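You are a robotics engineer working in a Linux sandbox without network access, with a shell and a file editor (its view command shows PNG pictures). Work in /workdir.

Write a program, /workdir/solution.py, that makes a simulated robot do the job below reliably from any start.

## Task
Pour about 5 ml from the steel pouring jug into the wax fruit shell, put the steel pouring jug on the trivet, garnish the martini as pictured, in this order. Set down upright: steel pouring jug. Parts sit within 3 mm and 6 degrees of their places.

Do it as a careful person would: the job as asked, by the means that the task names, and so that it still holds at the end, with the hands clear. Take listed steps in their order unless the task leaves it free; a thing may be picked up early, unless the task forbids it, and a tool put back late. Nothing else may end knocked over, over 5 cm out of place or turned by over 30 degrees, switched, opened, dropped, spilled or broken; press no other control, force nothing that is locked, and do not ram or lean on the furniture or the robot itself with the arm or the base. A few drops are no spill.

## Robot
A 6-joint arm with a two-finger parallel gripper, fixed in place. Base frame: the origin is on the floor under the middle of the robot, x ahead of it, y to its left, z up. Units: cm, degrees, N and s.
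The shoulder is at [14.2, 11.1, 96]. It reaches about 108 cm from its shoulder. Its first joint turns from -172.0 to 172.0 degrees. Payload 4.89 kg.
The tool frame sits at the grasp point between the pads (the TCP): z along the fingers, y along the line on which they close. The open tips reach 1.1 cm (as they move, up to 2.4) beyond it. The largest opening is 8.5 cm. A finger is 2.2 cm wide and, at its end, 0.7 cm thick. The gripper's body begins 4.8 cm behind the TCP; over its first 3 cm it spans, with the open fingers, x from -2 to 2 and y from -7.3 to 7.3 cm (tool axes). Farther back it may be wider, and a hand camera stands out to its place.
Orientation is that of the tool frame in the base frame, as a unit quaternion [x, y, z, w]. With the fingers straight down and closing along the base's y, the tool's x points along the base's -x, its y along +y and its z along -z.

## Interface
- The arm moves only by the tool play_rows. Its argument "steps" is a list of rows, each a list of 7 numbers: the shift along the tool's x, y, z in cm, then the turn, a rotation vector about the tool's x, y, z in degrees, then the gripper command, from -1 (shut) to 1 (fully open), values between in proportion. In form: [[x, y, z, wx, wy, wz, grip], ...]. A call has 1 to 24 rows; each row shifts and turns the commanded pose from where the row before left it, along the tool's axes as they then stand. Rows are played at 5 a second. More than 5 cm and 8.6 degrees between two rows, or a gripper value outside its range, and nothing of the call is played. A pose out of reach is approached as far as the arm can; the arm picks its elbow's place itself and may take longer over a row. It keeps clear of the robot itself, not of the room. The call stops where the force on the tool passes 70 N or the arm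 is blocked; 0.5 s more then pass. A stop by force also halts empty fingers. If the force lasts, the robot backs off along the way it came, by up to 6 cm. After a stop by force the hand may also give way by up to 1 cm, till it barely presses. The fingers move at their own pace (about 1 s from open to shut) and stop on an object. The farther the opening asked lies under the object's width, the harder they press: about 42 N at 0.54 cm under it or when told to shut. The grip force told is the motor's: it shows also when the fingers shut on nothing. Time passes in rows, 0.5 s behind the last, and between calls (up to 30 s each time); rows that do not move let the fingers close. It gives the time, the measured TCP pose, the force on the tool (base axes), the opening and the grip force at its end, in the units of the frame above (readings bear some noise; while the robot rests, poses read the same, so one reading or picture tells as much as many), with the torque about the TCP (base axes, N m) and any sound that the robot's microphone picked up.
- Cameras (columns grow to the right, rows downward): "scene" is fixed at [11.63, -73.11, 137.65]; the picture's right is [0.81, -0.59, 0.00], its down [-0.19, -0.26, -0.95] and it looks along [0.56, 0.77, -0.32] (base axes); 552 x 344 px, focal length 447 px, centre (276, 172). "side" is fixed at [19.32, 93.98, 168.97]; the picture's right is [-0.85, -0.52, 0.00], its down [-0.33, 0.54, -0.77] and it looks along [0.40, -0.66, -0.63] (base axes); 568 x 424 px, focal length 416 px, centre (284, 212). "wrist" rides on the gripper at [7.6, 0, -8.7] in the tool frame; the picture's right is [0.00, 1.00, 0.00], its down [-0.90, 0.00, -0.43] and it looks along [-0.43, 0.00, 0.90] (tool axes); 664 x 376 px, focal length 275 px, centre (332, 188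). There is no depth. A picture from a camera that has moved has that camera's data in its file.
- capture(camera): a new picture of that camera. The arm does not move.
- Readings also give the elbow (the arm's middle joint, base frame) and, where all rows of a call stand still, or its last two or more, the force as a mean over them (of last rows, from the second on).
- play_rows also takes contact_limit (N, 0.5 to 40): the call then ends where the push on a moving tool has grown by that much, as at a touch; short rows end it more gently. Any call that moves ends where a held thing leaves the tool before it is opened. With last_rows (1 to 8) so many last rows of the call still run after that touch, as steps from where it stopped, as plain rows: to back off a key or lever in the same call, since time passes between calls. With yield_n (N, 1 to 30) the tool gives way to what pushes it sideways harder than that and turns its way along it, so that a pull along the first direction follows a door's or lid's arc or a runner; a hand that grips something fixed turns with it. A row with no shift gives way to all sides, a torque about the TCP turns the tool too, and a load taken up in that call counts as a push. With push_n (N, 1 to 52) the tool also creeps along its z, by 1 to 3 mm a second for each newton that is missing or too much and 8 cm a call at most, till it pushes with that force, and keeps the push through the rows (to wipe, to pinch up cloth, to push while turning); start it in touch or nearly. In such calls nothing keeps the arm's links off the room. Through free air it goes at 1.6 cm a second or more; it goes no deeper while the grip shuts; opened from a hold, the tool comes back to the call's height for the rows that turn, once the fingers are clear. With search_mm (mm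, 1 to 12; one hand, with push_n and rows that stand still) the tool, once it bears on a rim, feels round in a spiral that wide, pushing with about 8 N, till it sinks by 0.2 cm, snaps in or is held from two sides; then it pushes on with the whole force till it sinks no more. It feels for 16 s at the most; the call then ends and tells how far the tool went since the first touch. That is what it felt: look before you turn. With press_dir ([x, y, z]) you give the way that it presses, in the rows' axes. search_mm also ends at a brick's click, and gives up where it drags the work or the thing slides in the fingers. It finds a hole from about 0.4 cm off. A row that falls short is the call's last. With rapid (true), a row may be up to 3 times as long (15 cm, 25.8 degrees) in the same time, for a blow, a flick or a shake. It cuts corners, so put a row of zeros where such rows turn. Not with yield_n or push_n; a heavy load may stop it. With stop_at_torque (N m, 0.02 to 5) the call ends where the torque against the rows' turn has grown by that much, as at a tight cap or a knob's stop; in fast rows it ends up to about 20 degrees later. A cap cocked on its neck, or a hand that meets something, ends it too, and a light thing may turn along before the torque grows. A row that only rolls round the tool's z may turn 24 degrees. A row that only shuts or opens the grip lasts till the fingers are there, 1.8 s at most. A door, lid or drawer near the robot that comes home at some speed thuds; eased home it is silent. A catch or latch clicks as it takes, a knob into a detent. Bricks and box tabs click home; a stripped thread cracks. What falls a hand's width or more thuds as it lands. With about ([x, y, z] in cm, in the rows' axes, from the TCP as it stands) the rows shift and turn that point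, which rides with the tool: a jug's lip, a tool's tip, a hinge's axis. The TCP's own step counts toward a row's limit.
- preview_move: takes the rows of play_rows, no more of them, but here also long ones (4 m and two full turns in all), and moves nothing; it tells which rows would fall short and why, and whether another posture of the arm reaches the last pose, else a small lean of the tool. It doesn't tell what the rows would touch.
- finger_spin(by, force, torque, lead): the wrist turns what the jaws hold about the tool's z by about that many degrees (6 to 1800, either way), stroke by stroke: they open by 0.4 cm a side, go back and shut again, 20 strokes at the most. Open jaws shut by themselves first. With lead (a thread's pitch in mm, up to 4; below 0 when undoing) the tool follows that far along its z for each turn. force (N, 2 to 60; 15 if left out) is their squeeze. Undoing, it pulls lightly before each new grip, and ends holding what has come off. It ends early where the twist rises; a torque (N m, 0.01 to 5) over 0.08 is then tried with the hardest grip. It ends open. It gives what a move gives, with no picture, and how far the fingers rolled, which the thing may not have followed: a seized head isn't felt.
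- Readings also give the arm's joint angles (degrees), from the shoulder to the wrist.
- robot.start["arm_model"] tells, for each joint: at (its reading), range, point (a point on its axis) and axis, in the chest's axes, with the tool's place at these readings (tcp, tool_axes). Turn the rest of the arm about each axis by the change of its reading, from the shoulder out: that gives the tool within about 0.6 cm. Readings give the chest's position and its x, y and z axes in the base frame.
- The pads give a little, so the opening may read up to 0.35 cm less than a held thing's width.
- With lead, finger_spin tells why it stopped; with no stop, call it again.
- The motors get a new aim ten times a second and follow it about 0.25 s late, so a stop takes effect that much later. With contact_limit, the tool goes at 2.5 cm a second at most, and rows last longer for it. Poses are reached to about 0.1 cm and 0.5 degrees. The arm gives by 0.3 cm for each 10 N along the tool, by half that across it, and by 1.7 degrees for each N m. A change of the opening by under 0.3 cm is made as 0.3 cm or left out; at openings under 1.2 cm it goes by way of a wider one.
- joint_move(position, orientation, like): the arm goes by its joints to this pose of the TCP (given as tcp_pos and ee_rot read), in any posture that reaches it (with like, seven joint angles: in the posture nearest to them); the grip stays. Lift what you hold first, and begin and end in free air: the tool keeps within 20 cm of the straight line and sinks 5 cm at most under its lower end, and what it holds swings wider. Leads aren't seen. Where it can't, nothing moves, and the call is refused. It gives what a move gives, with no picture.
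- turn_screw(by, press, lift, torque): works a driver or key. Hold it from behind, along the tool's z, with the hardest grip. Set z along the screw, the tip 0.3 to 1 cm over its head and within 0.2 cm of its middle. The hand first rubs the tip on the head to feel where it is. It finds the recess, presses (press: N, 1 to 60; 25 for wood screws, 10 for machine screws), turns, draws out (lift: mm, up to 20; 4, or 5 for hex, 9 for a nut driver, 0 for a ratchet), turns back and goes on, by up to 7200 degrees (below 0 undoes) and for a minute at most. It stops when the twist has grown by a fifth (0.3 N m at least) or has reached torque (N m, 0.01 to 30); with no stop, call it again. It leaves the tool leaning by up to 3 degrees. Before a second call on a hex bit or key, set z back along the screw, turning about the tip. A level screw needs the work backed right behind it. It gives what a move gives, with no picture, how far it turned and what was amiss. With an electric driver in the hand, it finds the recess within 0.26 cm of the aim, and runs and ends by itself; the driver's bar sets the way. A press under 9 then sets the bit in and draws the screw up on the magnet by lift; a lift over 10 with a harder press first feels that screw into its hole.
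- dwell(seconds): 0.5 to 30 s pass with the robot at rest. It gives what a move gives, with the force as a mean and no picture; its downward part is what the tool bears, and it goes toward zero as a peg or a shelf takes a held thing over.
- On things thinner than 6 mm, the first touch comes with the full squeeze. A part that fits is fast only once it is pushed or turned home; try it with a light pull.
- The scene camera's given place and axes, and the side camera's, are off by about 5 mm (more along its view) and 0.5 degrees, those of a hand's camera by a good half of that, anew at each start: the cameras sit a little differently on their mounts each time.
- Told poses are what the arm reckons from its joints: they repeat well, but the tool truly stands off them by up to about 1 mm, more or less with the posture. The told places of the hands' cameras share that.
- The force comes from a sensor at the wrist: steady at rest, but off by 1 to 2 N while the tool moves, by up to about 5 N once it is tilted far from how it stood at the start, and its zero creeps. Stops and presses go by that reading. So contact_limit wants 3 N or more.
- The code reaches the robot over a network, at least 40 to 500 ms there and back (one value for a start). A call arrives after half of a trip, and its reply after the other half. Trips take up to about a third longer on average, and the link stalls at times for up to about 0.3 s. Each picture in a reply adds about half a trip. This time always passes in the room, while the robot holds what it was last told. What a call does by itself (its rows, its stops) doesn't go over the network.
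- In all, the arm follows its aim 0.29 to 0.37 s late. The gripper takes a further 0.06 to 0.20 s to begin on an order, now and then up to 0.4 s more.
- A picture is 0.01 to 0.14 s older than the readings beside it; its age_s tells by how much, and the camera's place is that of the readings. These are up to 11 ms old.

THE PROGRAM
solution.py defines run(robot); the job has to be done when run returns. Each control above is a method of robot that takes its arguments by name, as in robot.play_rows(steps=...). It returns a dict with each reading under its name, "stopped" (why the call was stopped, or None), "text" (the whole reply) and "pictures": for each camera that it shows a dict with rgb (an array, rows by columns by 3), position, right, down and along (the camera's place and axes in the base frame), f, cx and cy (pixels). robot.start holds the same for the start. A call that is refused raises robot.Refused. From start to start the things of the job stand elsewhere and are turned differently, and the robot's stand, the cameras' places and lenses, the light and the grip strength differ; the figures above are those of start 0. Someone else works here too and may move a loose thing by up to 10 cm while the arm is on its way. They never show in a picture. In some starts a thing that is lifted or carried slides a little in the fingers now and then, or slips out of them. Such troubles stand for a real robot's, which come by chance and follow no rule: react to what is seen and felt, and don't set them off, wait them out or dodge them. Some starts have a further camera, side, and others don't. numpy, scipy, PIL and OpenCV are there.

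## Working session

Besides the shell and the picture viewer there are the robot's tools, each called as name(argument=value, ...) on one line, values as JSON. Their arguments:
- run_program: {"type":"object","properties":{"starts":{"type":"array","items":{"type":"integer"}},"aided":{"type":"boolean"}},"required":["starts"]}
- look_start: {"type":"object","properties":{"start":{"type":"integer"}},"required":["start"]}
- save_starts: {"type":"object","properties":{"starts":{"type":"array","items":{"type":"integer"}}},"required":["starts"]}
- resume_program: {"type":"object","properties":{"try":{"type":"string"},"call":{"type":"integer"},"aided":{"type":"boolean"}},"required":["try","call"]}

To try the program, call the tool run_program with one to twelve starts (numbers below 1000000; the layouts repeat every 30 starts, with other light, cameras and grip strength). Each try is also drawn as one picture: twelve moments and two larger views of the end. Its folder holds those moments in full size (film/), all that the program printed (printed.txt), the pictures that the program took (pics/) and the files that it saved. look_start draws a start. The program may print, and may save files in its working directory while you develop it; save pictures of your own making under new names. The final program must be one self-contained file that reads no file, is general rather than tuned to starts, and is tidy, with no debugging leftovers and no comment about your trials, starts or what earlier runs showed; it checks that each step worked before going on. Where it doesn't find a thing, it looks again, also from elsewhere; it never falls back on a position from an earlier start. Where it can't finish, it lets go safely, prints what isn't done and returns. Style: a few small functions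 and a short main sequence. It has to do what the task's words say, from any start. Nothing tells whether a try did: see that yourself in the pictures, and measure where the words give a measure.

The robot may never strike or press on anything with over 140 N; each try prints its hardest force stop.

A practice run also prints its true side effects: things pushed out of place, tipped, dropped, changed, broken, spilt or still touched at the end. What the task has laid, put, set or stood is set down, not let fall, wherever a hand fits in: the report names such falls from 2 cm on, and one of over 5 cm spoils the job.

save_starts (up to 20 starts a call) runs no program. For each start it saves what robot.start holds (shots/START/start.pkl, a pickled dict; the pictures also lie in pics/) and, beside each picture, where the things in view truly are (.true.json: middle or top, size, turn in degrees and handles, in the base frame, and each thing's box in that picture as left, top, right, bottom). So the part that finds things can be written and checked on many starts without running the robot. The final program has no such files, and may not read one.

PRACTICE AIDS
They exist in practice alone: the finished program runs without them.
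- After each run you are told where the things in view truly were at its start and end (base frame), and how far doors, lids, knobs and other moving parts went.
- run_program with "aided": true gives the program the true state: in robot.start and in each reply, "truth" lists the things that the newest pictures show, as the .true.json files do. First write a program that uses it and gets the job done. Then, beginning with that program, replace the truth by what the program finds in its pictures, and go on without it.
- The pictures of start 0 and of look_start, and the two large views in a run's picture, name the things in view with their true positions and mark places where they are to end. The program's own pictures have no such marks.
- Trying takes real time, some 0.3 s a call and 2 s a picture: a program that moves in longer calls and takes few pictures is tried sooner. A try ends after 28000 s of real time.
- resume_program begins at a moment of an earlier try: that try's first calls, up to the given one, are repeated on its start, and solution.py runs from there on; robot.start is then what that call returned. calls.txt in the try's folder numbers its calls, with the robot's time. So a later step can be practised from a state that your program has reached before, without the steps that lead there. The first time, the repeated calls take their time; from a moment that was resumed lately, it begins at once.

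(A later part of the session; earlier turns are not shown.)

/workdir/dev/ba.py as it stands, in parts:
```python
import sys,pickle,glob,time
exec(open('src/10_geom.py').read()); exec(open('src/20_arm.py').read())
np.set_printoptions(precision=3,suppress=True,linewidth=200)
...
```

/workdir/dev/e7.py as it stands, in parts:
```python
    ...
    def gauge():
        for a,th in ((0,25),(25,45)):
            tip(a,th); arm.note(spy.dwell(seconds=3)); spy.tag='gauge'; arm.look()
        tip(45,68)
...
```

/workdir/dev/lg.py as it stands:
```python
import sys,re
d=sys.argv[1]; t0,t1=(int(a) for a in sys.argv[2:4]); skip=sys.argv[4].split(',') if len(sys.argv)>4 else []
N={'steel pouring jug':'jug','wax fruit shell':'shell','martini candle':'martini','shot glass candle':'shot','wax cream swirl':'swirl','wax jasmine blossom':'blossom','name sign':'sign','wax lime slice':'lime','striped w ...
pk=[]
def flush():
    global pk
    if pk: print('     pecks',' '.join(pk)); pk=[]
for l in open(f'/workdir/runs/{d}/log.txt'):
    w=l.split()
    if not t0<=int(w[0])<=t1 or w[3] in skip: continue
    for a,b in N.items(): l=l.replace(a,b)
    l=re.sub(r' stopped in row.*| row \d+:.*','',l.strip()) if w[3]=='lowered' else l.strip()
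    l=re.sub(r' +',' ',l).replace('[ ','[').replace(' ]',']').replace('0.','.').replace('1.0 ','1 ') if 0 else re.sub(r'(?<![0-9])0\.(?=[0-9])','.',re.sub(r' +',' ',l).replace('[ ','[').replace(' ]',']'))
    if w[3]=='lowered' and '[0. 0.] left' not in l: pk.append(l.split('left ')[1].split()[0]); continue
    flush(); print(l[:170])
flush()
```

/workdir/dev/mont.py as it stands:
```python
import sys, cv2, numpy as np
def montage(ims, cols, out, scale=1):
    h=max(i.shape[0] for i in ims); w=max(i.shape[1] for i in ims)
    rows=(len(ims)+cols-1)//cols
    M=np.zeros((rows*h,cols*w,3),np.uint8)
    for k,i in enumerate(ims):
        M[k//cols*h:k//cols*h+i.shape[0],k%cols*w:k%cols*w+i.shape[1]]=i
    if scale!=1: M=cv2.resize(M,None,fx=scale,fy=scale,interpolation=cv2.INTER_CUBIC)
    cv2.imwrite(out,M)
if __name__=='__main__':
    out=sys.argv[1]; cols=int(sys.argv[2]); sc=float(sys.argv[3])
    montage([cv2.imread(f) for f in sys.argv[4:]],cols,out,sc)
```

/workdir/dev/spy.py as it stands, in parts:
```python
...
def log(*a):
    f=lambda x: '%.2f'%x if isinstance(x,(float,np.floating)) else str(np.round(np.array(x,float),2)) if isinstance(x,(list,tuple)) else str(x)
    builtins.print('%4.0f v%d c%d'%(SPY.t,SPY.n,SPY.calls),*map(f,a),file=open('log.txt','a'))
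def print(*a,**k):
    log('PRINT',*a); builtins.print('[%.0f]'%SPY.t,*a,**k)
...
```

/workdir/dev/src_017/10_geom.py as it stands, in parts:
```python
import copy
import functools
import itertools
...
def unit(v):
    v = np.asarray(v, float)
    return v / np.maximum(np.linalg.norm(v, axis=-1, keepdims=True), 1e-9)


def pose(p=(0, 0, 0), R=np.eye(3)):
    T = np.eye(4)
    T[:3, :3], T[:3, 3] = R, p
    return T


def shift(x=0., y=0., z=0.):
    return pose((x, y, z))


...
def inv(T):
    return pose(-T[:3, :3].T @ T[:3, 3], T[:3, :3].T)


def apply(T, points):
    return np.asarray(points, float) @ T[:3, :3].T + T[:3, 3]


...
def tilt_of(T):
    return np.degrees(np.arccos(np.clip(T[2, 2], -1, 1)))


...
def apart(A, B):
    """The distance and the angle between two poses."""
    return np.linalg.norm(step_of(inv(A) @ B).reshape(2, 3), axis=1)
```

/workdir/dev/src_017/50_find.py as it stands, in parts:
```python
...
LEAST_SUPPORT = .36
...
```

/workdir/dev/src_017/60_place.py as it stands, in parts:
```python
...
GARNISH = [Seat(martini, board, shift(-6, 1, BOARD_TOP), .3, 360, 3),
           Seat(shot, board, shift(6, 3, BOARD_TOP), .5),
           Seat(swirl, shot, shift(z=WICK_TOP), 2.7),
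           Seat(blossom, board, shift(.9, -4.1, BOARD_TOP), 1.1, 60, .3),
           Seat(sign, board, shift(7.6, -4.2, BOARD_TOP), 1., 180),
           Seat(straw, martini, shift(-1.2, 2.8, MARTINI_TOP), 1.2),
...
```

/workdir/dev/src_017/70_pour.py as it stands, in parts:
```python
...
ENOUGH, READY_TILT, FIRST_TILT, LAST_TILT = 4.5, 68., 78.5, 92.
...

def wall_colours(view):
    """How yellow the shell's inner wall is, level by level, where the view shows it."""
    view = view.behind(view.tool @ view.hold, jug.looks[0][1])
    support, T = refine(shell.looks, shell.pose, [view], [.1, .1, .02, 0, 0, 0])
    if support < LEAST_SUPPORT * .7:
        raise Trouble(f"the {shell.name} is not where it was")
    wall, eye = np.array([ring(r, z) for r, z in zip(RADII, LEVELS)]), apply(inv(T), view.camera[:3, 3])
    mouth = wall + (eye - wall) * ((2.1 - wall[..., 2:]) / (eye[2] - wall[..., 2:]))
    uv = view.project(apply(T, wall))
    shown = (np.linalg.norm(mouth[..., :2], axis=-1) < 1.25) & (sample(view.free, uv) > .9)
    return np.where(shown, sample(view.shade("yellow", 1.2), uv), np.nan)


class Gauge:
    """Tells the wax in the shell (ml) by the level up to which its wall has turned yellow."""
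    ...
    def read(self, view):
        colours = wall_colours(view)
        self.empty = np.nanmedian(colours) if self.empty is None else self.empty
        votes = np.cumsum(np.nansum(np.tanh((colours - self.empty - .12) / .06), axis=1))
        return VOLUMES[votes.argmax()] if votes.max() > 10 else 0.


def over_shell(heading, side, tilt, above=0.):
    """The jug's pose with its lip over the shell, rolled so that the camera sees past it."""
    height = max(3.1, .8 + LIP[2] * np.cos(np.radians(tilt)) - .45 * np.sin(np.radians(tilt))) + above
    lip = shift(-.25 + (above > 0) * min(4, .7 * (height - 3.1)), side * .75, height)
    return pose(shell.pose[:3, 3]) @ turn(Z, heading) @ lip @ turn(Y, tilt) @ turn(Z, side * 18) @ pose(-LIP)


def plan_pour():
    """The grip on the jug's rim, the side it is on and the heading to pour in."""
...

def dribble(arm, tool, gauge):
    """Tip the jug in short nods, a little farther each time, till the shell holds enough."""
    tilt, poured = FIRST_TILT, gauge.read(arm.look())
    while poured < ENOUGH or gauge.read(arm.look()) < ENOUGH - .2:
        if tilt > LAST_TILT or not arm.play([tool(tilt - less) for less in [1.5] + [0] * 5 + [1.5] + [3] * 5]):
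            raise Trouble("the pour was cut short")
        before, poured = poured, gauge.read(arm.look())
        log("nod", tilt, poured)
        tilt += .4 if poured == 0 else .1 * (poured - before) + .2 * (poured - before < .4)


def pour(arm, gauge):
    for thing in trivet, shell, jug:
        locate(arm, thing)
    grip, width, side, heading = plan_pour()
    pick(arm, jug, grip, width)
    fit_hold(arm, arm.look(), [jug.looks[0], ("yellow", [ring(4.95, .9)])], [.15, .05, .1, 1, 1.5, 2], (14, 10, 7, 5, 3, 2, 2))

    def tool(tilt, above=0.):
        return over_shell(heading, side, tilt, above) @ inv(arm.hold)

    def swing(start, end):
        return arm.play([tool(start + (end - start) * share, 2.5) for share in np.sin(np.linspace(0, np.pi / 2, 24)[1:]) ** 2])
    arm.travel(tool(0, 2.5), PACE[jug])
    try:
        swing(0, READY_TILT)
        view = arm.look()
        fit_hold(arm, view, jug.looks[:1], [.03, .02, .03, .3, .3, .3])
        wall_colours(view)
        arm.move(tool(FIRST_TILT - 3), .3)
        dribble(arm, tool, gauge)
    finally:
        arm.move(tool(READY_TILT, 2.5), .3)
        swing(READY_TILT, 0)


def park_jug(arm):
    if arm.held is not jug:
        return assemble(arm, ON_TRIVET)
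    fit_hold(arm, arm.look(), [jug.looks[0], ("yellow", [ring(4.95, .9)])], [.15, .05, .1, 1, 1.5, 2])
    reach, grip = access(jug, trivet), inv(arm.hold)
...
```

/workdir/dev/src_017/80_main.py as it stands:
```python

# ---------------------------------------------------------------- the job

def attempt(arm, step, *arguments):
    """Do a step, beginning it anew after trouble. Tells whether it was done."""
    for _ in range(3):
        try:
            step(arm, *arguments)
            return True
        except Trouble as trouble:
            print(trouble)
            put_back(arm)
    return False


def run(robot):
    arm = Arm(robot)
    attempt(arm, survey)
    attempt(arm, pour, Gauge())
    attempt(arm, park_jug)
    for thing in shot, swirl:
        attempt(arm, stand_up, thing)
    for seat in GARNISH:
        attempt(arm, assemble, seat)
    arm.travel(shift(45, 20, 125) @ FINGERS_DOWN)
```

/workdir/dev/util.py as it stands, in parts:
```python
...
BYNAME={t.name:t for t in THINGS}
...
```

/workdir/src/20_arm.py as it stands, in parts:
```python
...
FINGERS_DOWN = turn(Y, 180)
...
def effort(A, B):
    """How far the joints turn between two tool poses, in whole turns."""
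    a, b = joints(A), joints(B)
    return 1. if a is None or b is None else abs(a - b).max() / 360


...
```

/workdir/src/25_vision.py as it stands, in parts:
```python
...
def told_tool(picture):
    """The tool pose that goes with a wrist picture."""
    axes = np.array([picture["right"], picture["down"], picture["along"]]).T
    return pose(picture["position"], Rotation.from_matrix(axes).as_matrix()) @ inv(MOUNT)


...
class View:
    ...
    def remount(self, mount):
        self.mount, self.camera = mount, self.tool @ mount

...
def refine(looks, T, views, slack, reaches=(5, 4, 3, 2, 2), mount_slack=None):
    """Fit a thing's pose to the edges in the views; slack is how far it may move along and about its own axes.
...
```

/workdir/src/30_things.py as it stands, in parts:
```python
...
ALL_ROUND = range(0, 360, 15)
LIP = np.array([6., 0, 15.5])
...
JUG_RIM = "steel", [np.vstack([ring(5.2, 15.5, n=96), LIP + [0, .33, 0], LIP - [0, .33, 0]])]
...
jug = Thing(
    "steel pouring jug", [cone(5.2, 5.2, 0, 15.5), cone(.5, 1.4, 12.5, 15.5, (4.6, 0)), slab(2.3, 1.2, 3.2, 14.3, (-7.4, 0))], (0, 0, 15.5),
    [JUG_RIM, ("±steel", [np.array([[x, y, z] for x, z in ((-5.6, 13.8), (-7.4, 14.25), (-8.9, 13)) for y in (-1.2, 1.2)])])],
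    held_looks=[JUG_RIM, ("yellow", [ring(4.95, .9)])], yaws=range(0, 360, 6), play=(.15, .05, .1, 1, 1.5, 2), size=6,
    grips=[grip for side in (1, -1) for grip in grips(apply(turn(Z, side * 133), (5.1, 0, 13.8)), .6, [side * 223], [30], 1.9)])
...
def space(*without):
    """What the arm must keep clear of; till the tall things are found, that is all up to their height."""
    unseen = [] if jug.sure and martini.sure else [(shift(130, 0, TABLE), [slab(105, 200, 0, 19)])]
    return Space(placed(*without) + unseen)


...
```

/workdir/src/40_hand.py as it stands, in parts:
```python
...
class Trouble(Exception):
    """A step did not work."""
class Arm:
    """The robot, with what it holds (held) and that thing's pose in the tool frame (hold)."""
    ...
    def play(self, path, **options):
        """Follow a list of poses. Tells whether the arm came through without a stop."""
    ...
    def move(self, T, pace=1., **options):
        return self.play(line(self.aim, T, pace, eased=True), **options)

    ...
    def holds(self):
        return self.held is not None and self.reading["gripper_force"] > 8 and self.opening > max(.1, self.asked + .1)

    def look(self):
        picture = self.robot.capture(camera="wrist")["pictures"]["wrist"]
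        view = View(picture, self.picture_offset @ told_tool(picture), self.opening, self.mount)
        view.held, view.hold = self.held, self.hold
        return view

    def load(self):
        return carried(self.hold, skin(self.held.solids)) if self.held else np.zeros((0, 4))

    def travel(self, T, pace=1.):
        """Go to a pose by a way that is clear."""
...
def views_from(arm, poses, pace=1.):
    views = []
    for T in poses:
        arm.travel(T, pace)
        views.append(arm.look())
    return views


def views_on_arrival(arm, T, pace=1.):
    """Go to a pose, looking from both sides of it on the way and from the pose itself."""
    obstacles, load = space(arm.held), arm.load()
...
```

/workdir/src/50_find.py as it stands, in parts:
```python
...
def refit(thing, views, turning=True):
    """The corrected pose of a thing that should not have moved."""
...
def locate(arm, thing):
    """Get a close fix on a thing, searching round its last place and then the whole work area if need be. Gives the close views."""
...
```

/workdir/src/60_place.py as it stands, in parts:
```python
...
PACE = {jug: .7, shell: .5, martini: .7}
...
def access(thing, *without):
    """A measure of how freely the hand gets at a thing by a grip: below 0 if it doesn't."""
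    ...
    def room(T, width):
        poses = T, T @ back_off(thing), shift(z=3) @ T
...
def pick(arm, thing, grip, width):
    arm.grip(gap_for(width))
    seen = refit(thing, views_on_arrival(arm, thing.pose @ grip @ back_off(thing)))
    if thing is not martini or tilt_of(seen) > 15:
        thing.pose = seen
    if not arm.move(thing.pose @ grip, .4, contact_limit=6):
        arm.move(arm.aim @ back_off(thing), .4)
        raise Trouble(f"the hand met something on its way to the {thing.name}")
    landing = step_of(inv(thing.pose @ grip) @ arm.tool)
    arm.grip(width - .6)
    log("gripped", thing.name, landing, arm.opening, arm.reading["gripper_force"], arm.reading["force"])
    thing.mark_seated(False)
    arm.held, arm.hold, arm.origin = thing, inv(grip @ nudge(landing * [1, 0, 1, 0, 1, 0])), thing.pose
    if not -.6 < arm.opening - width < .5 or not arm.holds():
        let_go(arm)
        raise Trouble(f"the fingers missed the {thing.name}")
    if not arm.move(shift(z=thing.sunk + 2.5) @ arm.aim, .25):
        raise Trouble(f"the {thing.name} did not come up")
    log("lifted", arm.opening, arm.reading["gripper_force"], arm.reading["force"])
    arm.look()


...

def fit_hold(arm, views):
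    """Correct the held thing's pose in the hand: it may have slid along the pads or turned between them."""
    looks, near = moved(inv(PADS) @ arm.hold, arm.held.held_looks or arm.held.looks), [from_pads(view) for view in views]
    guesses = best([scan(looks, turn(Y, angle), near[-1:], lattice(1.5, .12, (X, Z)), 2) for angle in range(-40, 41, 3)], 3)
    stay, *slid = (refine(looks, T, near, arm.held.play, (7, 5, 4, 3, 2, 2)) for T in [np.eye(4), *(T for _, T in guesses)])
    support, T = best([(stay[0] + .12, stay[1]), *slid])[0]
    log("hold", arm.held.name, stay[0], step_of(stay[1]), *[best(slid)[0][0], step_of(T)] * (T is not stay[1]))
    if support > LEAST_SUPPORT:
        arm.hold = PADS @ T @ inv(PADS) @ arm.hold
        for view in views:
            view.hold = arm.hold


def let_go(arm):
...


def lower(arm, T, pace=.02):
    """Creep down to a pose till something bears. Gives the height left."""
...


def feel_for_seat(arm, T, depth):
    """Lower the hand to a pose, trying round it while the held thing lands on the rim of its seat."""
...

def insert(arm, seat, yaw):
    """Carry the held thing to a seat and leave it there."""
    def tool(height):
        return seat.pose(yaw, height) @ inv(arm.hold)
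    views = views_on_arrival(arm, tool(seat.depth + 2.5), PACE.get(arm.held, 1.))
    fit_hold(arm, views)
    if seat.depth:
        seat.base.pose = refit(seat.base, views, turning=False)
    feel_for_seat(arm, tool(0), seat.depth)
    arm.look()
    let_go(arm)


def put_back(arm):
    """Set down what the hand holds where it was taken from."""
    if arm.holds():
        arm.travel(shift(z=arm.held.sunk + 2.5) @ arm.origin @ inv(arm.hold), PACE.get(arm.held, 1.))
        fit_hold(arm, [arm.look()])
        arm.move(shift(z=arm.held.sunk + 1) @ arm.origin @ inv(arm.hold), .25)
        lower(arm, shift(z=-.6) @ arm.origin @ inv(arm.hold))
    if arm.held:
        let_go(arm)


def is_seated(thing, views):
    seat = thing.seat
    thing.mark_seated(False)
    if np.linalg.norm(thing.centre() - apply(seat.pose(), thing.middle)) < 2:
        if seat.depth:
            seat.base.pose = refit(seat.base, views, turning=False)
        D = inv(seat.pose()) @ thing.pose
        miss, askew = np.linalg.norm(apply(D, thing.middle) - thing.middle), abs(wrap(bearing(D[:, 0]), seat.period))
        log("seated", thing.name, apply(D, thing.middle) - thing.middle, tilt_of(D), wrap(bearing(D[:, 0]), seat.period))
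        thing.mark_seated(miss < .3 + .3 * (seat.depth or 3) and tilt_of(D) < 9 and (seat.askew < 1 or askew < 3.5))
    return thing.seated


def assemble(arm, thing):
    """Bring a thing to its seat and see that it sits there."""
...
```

View /workdir/start0/pics/000_scene.png

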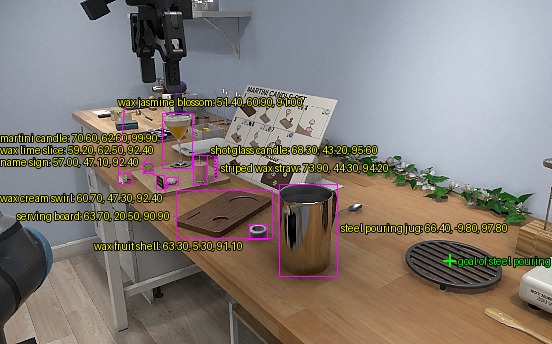

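View /workdir/start0/pics/000_side.png

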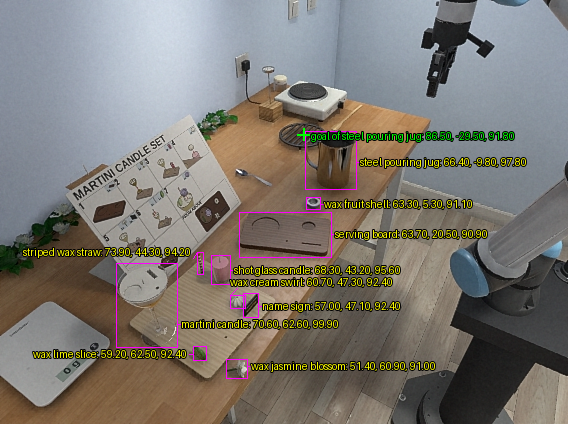

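```bash
cd /workdir && python - <<'E'
import re
s=open('src/70_pour.py').read()
a=s.index('def fit_hold'); b=s.index('def wall_colours')
s=s[:a]+'''def follow_lip(arm, view):
    """Correct the tipped jug's place in the hand by where the view shows its lip."""
    T = view.tool @ arm.hold
    support, seen = refine([JUG_RIM], T, [view], [.15, .15, .15, 1, 1, 1], (14, 10, 7, 5, 3, 2, 2))
    slide, ray = apply(seen, LIP) - apply(T, LIP), unit(apply(T, LIP) - view.camera[:3, 3])
    log("lip", support, slide - ray * (slide @ ray), slide @ ray)
    if not arm.holds() or support < LEAST_SUPPORT or np.linalg.norm(np.cross(slide, ray)) > 1:
        raise Trouble(f"the {jug.name} has slid in the fingers")
    arm.hold = view.hold = inv(view.tool) @ pose(slide - ray * (slide @ ray)) @ T
    return view


'''+s[b:]
s=s.replace("view.tool @ view.hold, jug.looks[0][1])","view.tool @ view.hold, JUG_RIM[1])")
a=s.index('def dribble')
s=s[:a]+'''def dribble(arm, tool, gauge):
    """Tip the jug in short nods, a little farther each time, till the shell holds enough."""
    def measure():
        return gauge.read(follow_lip(arm, arm.look()))
    tilt, poured = FIRST_TILT, measure()
    while poured < ENOUGH or measure() < ENOUGH - .2:
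        if tilt > LAST_TILT or not arm.play([tool(tilt - less) for less in [1.5] + [0] * 5 + [1.5] + [3] * 5]):
            raise Trouble("the pour was cut short")
        before, poured = poured, measure()
        log("nod", tilt, poured)
        tilt += .4 if poured == 0 else .1 * (poured - before) + .2 * (poured - before < .4)


def pour(arm, gauge):
    def tool(tilt, above=0.):
        return over_shell(heading, side, tilt, above) @ inv(arm.hold)

    def swing(start, end):
        return arm.play([tool(start + (end - start) * share, 2.5) for share in np.sin(np.linspace(0, np.pi / 2, 24)[1:]) ** 2])
    for thing in trivet, shell, jug:
        locate(arm, thing)
    grip, width, side, heading = plan_pour()
    pick(arm, jug, grip, width)
    fit_hold(arm, views_from(arm, [tool(0, 2.5)], PACE[jug]))
    try:
        if not (arm.move(tool(0, 2.5), .3) and swing(0, READY_TILT)):
            raise Trouble("the pour was cut short")
        wall_colours(follow_lip(arm, arm.look()))
        arm.move(tool(FIRST_TILT - 3), .3)
        dribble(arm, tool, gauge)
    finally:
        tilt = min(READY_TILT, tilt_of(arm.aim @ arm.hold))
        arm.move(tool(tilt, 2.5), .3)
        swing(tilt, 0)


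def park_jug(arm):
    if arm.holds():
        fit_hold(arm, [arm.look()])
        reach, tools = access(jug, trivet), {yaw: jug.seat.pose(yaw) @ inv(arm.hold) for yaw in ALL_ROUND}
        insert(arm, jug.seat, max(tools, key=lambda yaw: min(reach(tools[yaw], arm.opening), 1.5) - effort(arm.aim, tools[yaw])))
    put_back(arm)
    assemble(arm, jug)
'''
open('src/70_pour.py','w').write(s)
open('src/80_main.py','w').write('''

# ---------------------------------------------------------------- the job

def attempt(arm, step, *arguments):
    """Do a step, beginning it anew after trouble. Tells whether it was done."""
    for _ in range(3):
        try:
            step(arm, *arguments)
            return True
        except (Trouble, arm.robot.Refused) as trouble:
            print(trouble)
            put_back(arm)
    return False


def clear_away(arm):
    arm.travel(shift(45, 20, 125) @ FINGERS_DOWN)


def run(robot):
    arm = Arm(robot)
    steps = [("finding the things", survey), ("calibrating the camera", calibrate),
             ("pouring the wax", pour, Gauge()), ("putting the jug on the trivet", park_jug),
             *((f"standing up the {thing.name}", stand_up, thing) for thing in (shot, swirl)),
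             *((f"placing the {thing.name}", assemble, thing) for thing in GARNISH)]
    while steps and attempt(arm, *steps[0][1:]):
        steps.pop(0)
    attempt(arm, clear_away)
    print("Not done: " + ", ".join(step[0] for step in steps) if steps else "Done.")
''')
s=open('src/60_place.py').read()
a=s.index('def insert'); b=s.index('def is_seated')
s=s[:a]+'''def insert(arm, seat, yaw):
    """Carry the held thing to a seat and leave it there."""
    def tool(height):
        return seat.pose(yaw, height) @ inv(arm.hold)
    for _ in range(3):
        if not arm.holds() or space(arm.held).room(tool(0), arm.opening) < -.15:
            raise Trouble(f"the {arm.held.name} has slipped in the fingers")
        views = views_on_arrival(arm, tool(seat.depth + 2.5), PACE.get(arm.held, 1.))
        fit_hold(arm, views)
        if apart(arm.aim, tool(seat.depth + 2.5))[1] < 8:
            break
    if seat.depth:
        seat.base.pose = refit(seat.base, views, turning=False)
    feel_for_seat(arm, tool(0), seat.depth)
    arm.look()
    let_go(arm)


def put_back(arm):
    """Set down what the hand holds where it was taken from or, if there is no way there, right below."""
    if arm.holds():
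        with contextlib.suppress(Trouble):
            for height in 4, 1:
                fit_hold(arm, [arm.look()])
                arm.travel(shift(z=arm.held.sunk + height) @ arm.origin @ inv(arm.hold), .5)
        lower(arm, shift(z=(arm.origin - arm.aim @ arm.hold)[2, 3] - 2) @ arm.aim)
    if arm.held:
        let_go(arm)


'''+s[b:]
s=s.replace('''    log("lifted", arm.opening, arm.reading["gripper_force"], arm.reading["force"])
    arm.look()
''','''    log("lifted", arm.opening, arm.reading["gripper_force"], arm.reading["force"])
    fit_hold(arm, [arm.look()])
''')
open('src/60_place.py','w').write(s)
s=open('src/10_geom.py').read().replace("import copy\n","import contextlib\nimport copy\n")
open('src/10_geom.py','w').write(s)
E
cat dev/mock.py | head -60; for k in 0 4 5 12; do ls -d runs/017*; break; done; python -c "
import pickle;print(pickle.load(open('dev/cal.pkl','rb')))" | cut -c1-1500
```

```text
import pickle,json,glob,sys,os,numpy as np
from scipy.spatial.transform import Rotation as Rot
def truth_of(k):
    T={}
    for f in sorted(glob.glob(f'/workdir/shots/{k}/pics/*.true.json'))+sorted(glob.glob(f'/workdir/shots/{k}/*.true.json')):
        j=json.load(open(f))
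        for t in (j if isinstance(j,list) else j.get('things',j.get('truth'))): T[t['name']]=t
    return list(T.values())
class Mock:
    class Refused(Exception): pass
    def __init__(s,k,G):
        s.G=G; s.start=pickle.load(open(f'/workdir/shots/{k}/start.pkl','rb')); s.start['truth']=truth_of(k); s.t=0; s.o=8.5; s.pics=0
        s.T=G['pose'](s.start['tcp_pos'],Rot.from_quat(s.start['ee_rot']).as_matrix())
    def rep(s,stopped=None): return dict(time_s=s.t,tcp_pos=s.T[:3,3].copy(),ee_rot=Rot.from_matrix(s.T[:3,:3]).as_quat(),opening=s.o,gripper_force=30,force=[0,0,0],torque=[0,0,0],stopped=stopped,text='')
    def play_rows(s,steps,**k):
        assert 1<=len(steps)<=24
        for r in steps:
            assert np.linalg.norm(r[:3])<=5 and np.linalg.norm(r[3:6])<=8.6 and -1<=r[6]<=1,r
            s.T=s.T@s.G['nudge'](np.array(r[:6])); s.o=(r[6]+1)*4.25; s.t+=.2
            if s.G['joints'](s.T) is None: print('UNREACHABLE',s.T[:3,3])
        s.t+=.8; return s.rep()
    def dwell(s,seconds): s.t+=seconds; return s.rep()
    def capture(s,camera):
        C=s.T@s.G['MOUNT']; s.pics+=1
        p=dict(s.start['pictures']['wrist'],position=C[:3,3],right=C[:3,0],down=C[:3,1],along=C[:3,2])
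        return dict(pictures={camera:p},stopped=None)
if __name__=='__main__':
    import runpy,time
    os.makedirs('/tmp/mock',exist_ok=True); os.chdir('/tmp/mock'); time.sleep=lambda s:None
    for k in sys.argv[1:]:
        G=runpy.run_path('/workdir/solution.py'); m=Mock(int(k),G); G['run'](m); print('start',k,'t',round(m.t),'pics',m.pics)
runs/017_start0
runs/017_start12
runs/017_start4
runs/017_start5
{'017_start0': {'mount': array([[-9.28523191e-04, -9.01484849e-01, -4.32848767e-01,
         7.50852090e+00],
       [ 9.99996100e-01, -1.97720231e-03,  1.97266802e-03,
         4.81043769e-02],
       [-2.63407075e-03, -4.32845247e-01,  9.01483169e-01,
        -8.42667134e+00],
       [ 0.00000000e+00,  0.00000000e+00,  0.00000000e+00,
         1.00000000e+00]]), 'board': array([[-9.22810126e-01,  3.85255074e-01,  5.13055752e-08,
         6.37136453e+01],
       [-3.85255074e-01, -9.22810126e-01, -2.35976654e-08,
         2.05302060e+01],
       [ 3.82541840e-08, -4.15418977e-08,  1.00000000e+00,
         8.99488679e+01],
       [ 0.00000000e+00,  0.00000000e+00,  0.00000000e+00,
         1.00000000e+00]]), 'T0': array([[-0.92050485,  0.39073113,  0.        , 63.7       ],
       [-0.39073113, -0.92050485,  0.        , 20.5       ],
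       [ 0.        ,  0.        ,  1.        , 90.        ],
       [ 0.        ,  0.        ,  0.        ,  1.        ]]), 'sets': [([62, 63], 64, [65, 66, 67]), ([71, 72], 73, [74, 75, 76]), ([81, 82, 83], 84, [85, 86, 87]), ([95, 96, 97], 98, [99, 100, 101]), ([127, 128, 129], 130, [131, 132]), ([140, 141, 142], 143, [144, 145, 146]), ([154, 155, 156], 157, [158]), ([163, 164], 165, [166]), ([173, 174], 175, [176, 177]), ([181, 182], 183, [184, 185, 186]), ([190, 191, 192], 193, [194, 195, 196]), ([200, 201, 202], 203, [204, 205, 206]), ([210, 211], 212, [213, 214, 215]), ([219, 220], 221, [222, 223, 224]), ([228, 229], 230, [231, 232, 233]), ([237, 238], 239, [240, 241, 242]), ([246, 247], 248, [249, 250, 251]), ([255, 256], 257, [258, 259, 260])]}, '017_start4': {'mount': array([[ 2.04251818e-04, -9.02045913e-01, -4.31679254e-01,
         8.00458549e+00],
       [ 9.99999935e-01,  3.12147833e-04, -1.79098155e-04,
         2.43618340e-01],
       [ 2.96292473e-04, -4.31679190e-01,  9.02045919e-01,
        -8.86264558e+00],
       [ 0.00000000e+00,  0.00000000e+00,  0.00000000e+00,
         1.00000000e+00]]), 'board': array([[ 9.26284574e-01, -3.76824745e-01, -5.13548995e-09,
         4.49696495e+01],
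       [ 3.76824745e-01,  9.26284574e-01, -2.20022298e-08,
         1.73749567e+01],
       [ 1.30479097e-08,  1.84451463e-08,  1.00000000e+00,
         9.00005658e+01],
       [ 0.00000000e+00,  0.00000000e+00,  0.00000000e+00,
         1.00000000e+00]]), 'T0': array([[ 0.92718385, -0.37460659,  0.        , 44.9       ],
       [ 0.37460659,  0.92718385,  0.        , 17.3       ],
       [ 0.        ,  0.        ,  1.        , 90.        ],
       [ 0.        ,  0.        ,  0.        ,  1.        ]]), 'sets': [([71], 72, [73, 74, 75]), ([79, 80], 81, [82, 83, 84]), ([95, 96, 97], 98, [99, 100]), ([104, 105, 106], 107, [108, 109]), ([117, 118, 119], 120, [121, 122]), ([130, 131, 132], 133, [134, 135]), ([143, 144, 145], 146, [147]), ([152, 153, 154], 155, [156, 157]), ([162, 163, 164], 165, [166, 167]), ([172, 173], 174, [175]), ([180, 181], 182, [183]), ([188], 189, [190]), ([194], 195, [196]), ([201, 202], 203, [204]), ([215, 216, 217], 218, [219, 220]), ([224, 225], 226, [227, 228]), ([232, 233], 234, [235, 236]), ([240, 241], 242, [243, 244]), ([248, 249, 250], 251, [252, 253]), ([257, 258, 259], 260, [261, 262]), ([266, 267, 268], 269, [270, 271])]}, '017_start5': {'mount': array([[ 2.94940455e-03, -9.03146361e-01, -4.29362088e-01,
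         7.51522522e+00],
       [ 9.99984300e-01,  4.70947075e-03, -3.03679185e-03,
        -2.29827930e-03],
       [ 4.76457442e-03, -4.29346390e-01,  9.03146071e-01,
        -8.77327855e+00],
       [ 0.00000000e+00,  0.00000000e+00,  0.00000000e+00,
         1.00000000e+00]]), 'board': array([[-2.18607868e-01,  9.75812789e-01,  2.20255417e-09,
         5.28397135e+01],
       [-9.75812789e-01, -2.18607868e-01, -1.58490933e-10,
         3.50689367e+01],
       [ 3.26838192e-10, -2.18392789e-09,  1.00000000e+00,
         8.98840103e+01],
       [ 0.00000000e+00,  0.00000000e+00,  0.00000000e+00,
         1.00000000e+00]]), 'T0': array([[-0.22495105,  0.97437006,  0.        , 52.9       ],
       [-0.97437006, -0.22495105,  0.        , 35.        ],
       [ 0.        ,  0.        ,  1.        , 90.        ],
       [ 0.        ,  0.        ,  0.        ,  1.        ]]), 'sets': [([154, 155], 156, [157, 158]), ([168, 169], 170, [171, 172]), ([182], 183, [184, 185, 186]), ([190, 191, 192], 193, [194, 195, 196]), ([204, 205, 206], 207, [208, 209, 210]), ([221, 222, 223], 224, [225, 226, 227]), ([235, 236, 237], 238, [239, 240]), ([245, 246], 247, [248, 249]), ([253, 254], 255, [256, 257]), ([262, 263], 264, [265, 266]), ([271, 272], 273, [274, 275]), ([280, 281], 282, [283, 284])]}, '017_start12': {'mount': array([[-5.23809027e-03, -9.02129383e-01, -4.31473044e-01,
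         8.02194066e+00],
       [ 9.99979466e-01, -6.31843207e-03,  1.07047985e-03,
         1.09984326e-01],
       [-3.69181948e-03, -4.31458577e-01,  9.02143955e-01,
        -8.92037326e+00],
       [ 0.00000000e+00,  0.00000000e+00,  0.00000000e+00,
         1.00000000e+00]]), 'board': array([[ 9.99070512e-01,  4.31058286e-02, -3.39460566e-08,
         5.46530494e+01],
       [-4.31058286e-02,  9.99070512e-01,  4.08874562e-08,
         3.70893255e+01],
       [ 3.56769919e-08, -3.93861789e-08,  1.00000000e+00,
         8.98948590e+01],
       [ 0.00000000e+00,  0.00000000e+00,  0.00000000e+00,
         1.00000000e+00]]), 'T0': array([[ 9.99390827e-01,  3.48994967e-02,  0.00000000e+00,
         5.47000000e+01],
       [-3.48994967e-02,  9.99390827e-01,  0.00000000e+00,
         3.72000000e+01],
       [ 0.00000000e+00,  0.00000000e+00,  1.00000000e+00,
         9.00000000e+01],
       [ 0.00000000e+00,  0.00000000e+00,  0.00000000e+00,
         1.00000000e+00]]), 'sets': [([101, 102, 103], 104, [105, 106, 107]), ([111, 112, 113], 114, [115, 116, 117]), ([121, 122, 123], 124, [125, 126, 127]), ([146, 147, 148], 149, [150]), ([158, 159], 160, [161, 162, 163]), ([167, 168, 169], 170, [171, 172, 173]), ([177, 178, 179], 180, [181, 182, 183]), ([191, 192, 193], 194, [195, 196, 197]), ([202, 203, 204], 205, [206, 207, 208]), ([216, 217, 218], 219, [220, 221, 222]), ([227, 228, 229], 230, [231, 232, 233]), ([238, 239, 240], 241, [242, 243, 244]), ([249, 250, 251], 252, [253, 254, 255]), ([260, 261, 262], 263, [264, 265, 266]), ([271, 272, 273], 274, [275, 276, 277]), ([282, 283, 284], 285, [286, 287, 288]), ([293, 294, 295], 296, [297, 298, 299]), ([304, 305, 306], 307, [308, 309, 310]), ([315, 316, 317], 318, [319, 320]), ([325, 326], 327, [328, 329]), ([334, 335], 336, [337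, 338])]}}
```

```bash
cd /workdir && cat > dev/c9.py <<'E'
exec(open('dev/util.py').read())
np.set_printoptions(precision=2,suppress=True)
C=pickle.load(open('dev/cal.pkl','rb'))
class A: pass
for d in sys.argv[1:]:
    print(d)
    for pk,lf,hv in C[d]['sets']:
        for ids in ([lf],hv):
            V=[load(d,i) for i in ids]
            for v in V: v.remount(C[d]['mount'])
            a=A(); a.held=V[-1].held; a.hold=V[-1].hold; th=a.held
            if th is None: continue
            out=[]; log=lambda *x: out.append(x)
            h0=a.hold; t0=time.time(); fit_hold(a,V); dt=time.time()-t0
            v=V[-1]; t={x['name']:x for x in v.r.get('truth',[])}.get(th.name)
            def err(h):
                P=v.tool@h; c=apply(P,[-2.15*(th is jug),0,t['size'][2]/2]); return (c-t['centre']).round(2),round(tilt_of(P))
            x=out[0]
            print(ids[-1],th.name.split()[-2][:5],len(ids),'s %.2f'%x[2],x[3],*(['SLID %.2f'%x[4],x[5]] if len(x)>4 else []),*([*err(h0),'->',*err(a.hold),'true',t['tilt']] if t else []),'%.1fs'%dt if dt>1.5 else '')
E
OMP_NUM_THREADS=1 python dev/c9.py 017_start0 | sed 's/  */ /g;s/\[ /[/g;s/\b0\././g' | head -40
```

```text
017_start0
64 marti 1 s .56 [-.05 . .04 .04 1.83 -.11] SLID .83 [.09 . .06 .04 .04 -.05] [.11 -.13 .06] 0 -> [.12 -.13 -.05] 0 true 0 
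67 marti 3 s .61 [-.03 .02 .01 -.23 2. .37] [.04 .11 .16] 0 -> [.02 .21 .17] 2 true 0 
73 marti 1 s .81 [.03 . .16 .05 .21 -.05] [-.05 .01 .13] 0 -> [.07 -.04 .03] 0 true 0 
76 marti 3 s .62 [-.09 .02 .11 -.16 2.23 .25] [.03 -.04 .2 ] 0 -> [. .18 .21] 2 true 0 
84 marti 1 s .67 [-.06 . .19 -.15 .03 .29] [.11 -.15 .08] 0 -> [.05 .04 .04] 0 true 0 
87 marti 3 s .71 [-.07 .02 .26 . .11 -.07] [.04 -.18 .16] 0 -> [-.08 .05 .1 ] 0 true 0 
98 glass 1 s .65 [-.31 -.01 .26 -.33 2.5 .02] [.12 -.01 .11] 0 -> [-.11 .13 -.15] 3 true 0 
101 glass 3 s .59 [-.34 -. .3 -.27 2.63 . ] [.11 -.02 .09] 0 -> [-.15 .1 -.2 ] 2 true 0 
130 cream 1 s .46 [. .01 . -.13 -2.17 -.03] [.02 -.05 .11] 0 -> [-.02 -.06 .11] 2 true 0 
132 cream 2 s .73 [.08 .01 -.07 .13 -1.78 -.16] [-.01 -.07 .1 ] 0 -> [-.03 -.12 .18] 2 true 0 
143 jasmi 1 s .50 [.01 . .03 .26 -1.14 -.19] [-.07 -.06 .13] 65 -> [-.08 -.05 .07] 64 true 65 
146 jasmi 3 s .51 [-.07 .02 .05 .45 . -.51] [-.06 .08 .03] 0 -> [-.01 .01 .02] 0 true 1 
157 name 1 s .43 [-.08 .01 -.03 -.05 -.11 .11] [-.01 .03 .05] 1 -> [-. -.06 .04] 1 true 1 
158 name 1 s .34 [-.06 -. -.03 .02 -.02 -.04] [-.02 -.03 .12] 0 -> [-.08 -.05 .11] 0 true 0 
165 name 1 s .43 [.07 -. -. -.01 2.01 -.01] [.06 .04 -.48] 0 -> [.18 .09 -.45] 2 true 0 
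166 name 1 s .40 [-.03 .01 -.04 -.29 -.22 .1 ] [.05 .05 -.44] 0 -> [.01 .01 -.41] 0 true 0 
175 name 1 s .19 [.01 .04 . -.15 .3 .55] SLID .40 [-.38 -.02 -.99 .12 35.04 -.38] [-.53 -.29 -.22] 1 -> [-1.7 -.87 .84] 36 true 10 
177 name 2 s .25 [. .03 -. -.05 .06 .33] SLID .41 [-.09 .01 -.23 .13 39.55 .19] [-.6 -.23 -.18] 0 -> [-1.82 -.74 .11] 39 true 10 
183 wax 1 s .27 [.01 .01 .02 -.26 -.25 . ] [.02 -.01 -.02] 1 -> [-.01 -. -.04] 1 true 1 
186 wax 3 s .61 [.01 .01 .02 -.25 -1.34 . ] [.01 .03 -.04] 0 -> [.04 .07 -.06] 2 true 0 
193 wax 1 s .40 [-.03 . -. -.07 -1.25 . ] [-.01 -.05 -.08] 0 -> [.04 .01 -.07] 1 true 0 
196 wax 3 s .54 [-.04 .02 .01 -.17 -2.17 -. ] [-.03 .06 -.05] 0 -> [.09 .13 -.06] 2 true 0 
203 wax 1 s .33 [-.03 .01 .01 -.15 -1.73 . ] [.01 -.03 -.04] 0 -> [.08 .06 -.04] 1 true 0 
206 wax 3 s .54 [-.02 . .01 -.1 -2.38 -. ] [-.03 . -.07] 0 -> [.1 .02 -.08] 2 true 0 
212 lime 1 s .35 [-.08 . -.01 -.02 -.99 .01] [-.03 -.02 -.01] 0 -> [.08 -.03 -. ] 1 true 0 
215 lime 3 s .43 [-.08 -. . .06 -1.12 -.04] [.01 .06 -.06] 0 -> [.04 -.06 -.06] 1 true 0 
221 lime 1 s .23 [-.05 . -.01 -. -.6 . ] [.01 -.02 .01] 1 -> [.08 -.03 .02] 1 true 0 
224 lime 3 s .49 [-.06 .01 .08 -.08 -.7 .06] [-.03 .03 .02] 0 -> [.01 -.04 -.07] 1 true 0 
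230 lime 1 s .25 [-.05 . -.01 -.01 -.68 . ] [-.03 .05 .09] 0 -> [.05 .04 .1 ] 1 true 1 
233 lime 3 s .33 [-.05 -.01 -.02 .11 -.71 -.06] SLID .56 [.2 .01 .16 -.06 -10.51 .06] [-.04 .03 .02] 0 -> [.02 -.1 -.12] 10 true 1 
239 fruit 1 s .86 [-.11 .02 .05 -.1 -.34 -.05] [-.06 .07 .08] 0 -> [.07 .05 .02] 0 true 0 
242 fruit 3 s .78 [-.13 .01 .1 -.1 -.89 -.11] [-.02 .06 .06] 0 -> [-.04 -.1 -.04] 1 true 1 
248 fruit 1 s .89 [-.06 .02 .01 .05 -.48 -.05] [-.03 .01 .03] 0 -> [.05 . .02] 0 true 0 
251 fruit 3 s .73 [-.09 .01 .06 .15 -.97 -.05] [.05 -.02 .03] 0 -> [.03 -.14 -.03] 1 true 0 
257 fruit 1 s .87 [-.1 .02 .11 .03 -.35 -.02] [-.04 .01 .11] 0 -> [.07 . -. ] 0 true 0 
260 fruit 3 s .78 [-.13 .01 .18 .16 -1.14 -.12] [-. .1 .13] 0 -> [-.03 -.06 -.05] 1 true 0 
```

```bash
cd /workdir && cat > dev/h3.py <<'E'
exec(open('dev/util.py').read())
np.set_printoptions(precision=2,suppress=True)
for d in sys.argv[1:]:
    cur=None; print('\n'+d,end='')
    for f in sorted(glob.glob(f'runs/{d}/v*.pkl')):
        r=pickle.load(open(f,'rb')); th=BYNAME.get(r['held'])
        if th is None: cur=None; continue
        t={x['name']:x for x in r.get('truth',[])}.get(th.name)
        if not t: continue
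        tool=r['offset']@told_tool(r['pictures']['wrist']); P=tool@r['hold']
        e=apply(inv(tool),t['centre']); 
        if cur is None:
            cur=apply(r['hold'],[-2.15*(th is jug),0,t['size'][2]/2]); print('\n |',f[-7:-4],th.name.split()[-2][:4],'down',-tool[2,:3],end=''); last=cur
        if np.linalg.norm(e-last)>.2: print(' [%s %s tilt %d/%.0f]'%(f[-7:-4],(e-cur).round(1),t['tilt'],tilt_of(P)),end=''); last=e
E
python dev/h3.py 017_start5 | sed 's/  */ /g;s/\[ /[/g;s/\b0\././g'; python dev/lg.py 017_start5 300 1200 sweep,inspect,refit,plan,hold | head -80
```

```text
017_start5
 | 106 pour down [-.5 . .86] [106 [.3 .2 .1] tilt 0/0] [108 [.4 .1 .8] tilt 65/68] [118 [.5 . 1. ] tilt 75/79] [128 [.7 .1 1.1] tilt 78/83] [141 [.9 .1 1.3] tilt 9/0]
 | 156 mart down [.88 . .47] [156 [.1 . .3] tilt 0/0] [157 [.5 -. .5] tilt 0/0]
 | 170 mart down [-.22 .7 .68] [170 [.2 -.1 . ] tilt 88/83] [171 [-.1 .1 2.3] tilt 37/0]
 | 183 mart down [-.18 .87 .47] [183 [.3 -. .1] tilt 87/86] [185 [.3 -. .4] tilt 7/0]
 | 193 glas down [-. -. 1.]
 | 207 crea down [-. -. 1.]
 | 224 jasm down [.28 . .96]
 | 238 name down [.5 -.01 .87] [238 [-.1 -. -.2] tilt 0/0] [240 [.1 -. .1] tilt 1/0]
 | 247 name down [.5 .01 .86] [247 [-.2 -. -.6] tilt 0/0]
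 | 255 name down [.5 .01 .87] [255 [-.2 -. -.6] tilt 1/0]
 | 264 name down [.5 -.01 .87] [264 [-.2 -. -.5] tilt 0/0]
 | 273 name down [.5 -.02 .86] [273 [-.3 -.1 -.5] tilt 1/1]
 | 282 name down [.5 -.01 .87] [282 [-.2 . -.5] tilt 1/1]329 v74 c149 PRINT no place to look from
485 v105 c215 gripped jug [.33 .35 -.25 -.43 .07 .23] .60 25.40 [.6 -1.6 1.7]
486 v105 c216 lifted .60 25.60 [.6 -.5 -5.]
517 v110 c229 nod 78.50 .00
521 v111 c231 nod 78.90 .00
524 v112 c233 nod 79.30 .00
528 v113 c235 nod 79.70 .00
531 v114 c237 nod 80.10 .00
534 v115 c239 nod 80.50 .00
538 v116 c241 nod 80.90 .00
541 v117 c243 nod 81.30 .00
545 v118 c245 nod 81.70 .00
548 v119 c247 nod 82.10 .00
552 v120 c249 nod 82.50 .00
555 v121 c251 nod 82.90 .00
558 v122 c253 nod 83.30 .00
562 v123 c255 nod 83.70 .00
565 v124 c257 nod 84.10 .00
569 v125 c259 nod 84.50 .00
572 v126 c261 nod 84.90 .00
576 v127 c263 nod 85.30 .00
579 v128 c265 nod 85.70 .00
582 v129 c267 nod 86.10 .00
586 v130 c269 nod 86.50 .52
589 v131 c271 nod 86.55 .93
593 v132 c273 nod 86.59 1.85
596 v133 c275 nod 86.69 2.30
600 v134 c277 nod 86.73 2.76
603 v135 c279 nod 86.78 3.15
606 v136 c281 nod 87.02 3.35
610 v137 c283 nod 87.24 3.87
613 v138 c285 nod 87.29 4.19
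617 v139 c287 nod 87.52 5.20
634 v141 c294 jug down 1.55
691 v155 c328 gripped martini [-.09 .03 -.13 .06 .07 -.06] .76 26.10 [1.5 -.9 1.6]
692 v155 c329 lifted .76 26.10 [.8 -.2 -1.3]
706 v158 c338 lowered martini [0. 0.] left .77 [-.03 -.02] [.6 -.2 .7] [.03 .11 .06]
     pecks .78 .77 .78 .76 .76 .77 .78 .79 .80 .79 .78 .77 .77 .78 .80 .77 .79 .78
773 v158 c393 PRINT the martini does not go in
828 v169 c424 gripped martini [.03 -.09 .05 .25 -.15 .13] .76 26.20 [1.6 -.4 3.4]
829 v169 c425 lifted .76 25.20 [.5 -.4 -1.1]
855 v172 c438 lowered martini [0. 0.] left 1.45 [-.02 -.01] [-.2 -1.6 -1.5] [-.05 .06 .06]
     pecks 1.41 1.43 1.41 1.40 1.31 1.31 1.26 1.27 1.29 1.28 1.23 1.18 1.12 1.08 1.01 .96 .98 .98
918 v172 c493 PRINT the martini does not go in
983 v182 c524 gripped martini [-.03 -.01 .09 0. .17 -.1] .76 25.90 [.9 .1 4.2]
984 v182 c525 lifted .76 25.40 [.5 -.4 -1.8]
1004 v186 c537 lowered martini [0. 0.] left .84 [.08 0.] [-1.2 1.8 3.2] [-.47 -.18 -.1]
     pecks .84 .85 .88 .92 .91 .91 .85 .93 .85 .84 .84 .97 1.02 .98 .93 .91 .89 .92
1067 v186 c592 PRINT the martini does not go in
1106 v192 c614 gripped shot [-.04 -.03 -.05 .13 .05 .09] 4.24 20.30 [-.7 .2 .4]
1108 v192 c615 lifted 4.24 20.20 [-.4 .7 -1.]
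1120 v196 c624 lowered shot [0. 0.] left -.02 [-.04 0.] [-.8 .6 .8] [-.14 -.12 -.01]
1128 v200 c633 seated shot [.01 -.02 -.03] .20 -1.05
1148 v206 c648 gripped swirl [-.01 .01 0. -.09 .13 -0.] 3.16 17.50 [-.6 .8 .4]
1149 v206 c649 lifted 3.16 17.50 [-.3 .6 .3]
1168 v210 c659 lowered swirl [0. 0.] left -.12 [.03 -0.] [-.7 .2 .7] [-.06 -.12 -.02]
1176 v214 c668 PRINT the shot is not where it was
1181 v217 c674 seated swirl [.1 .06 -.11] .22 .92
```

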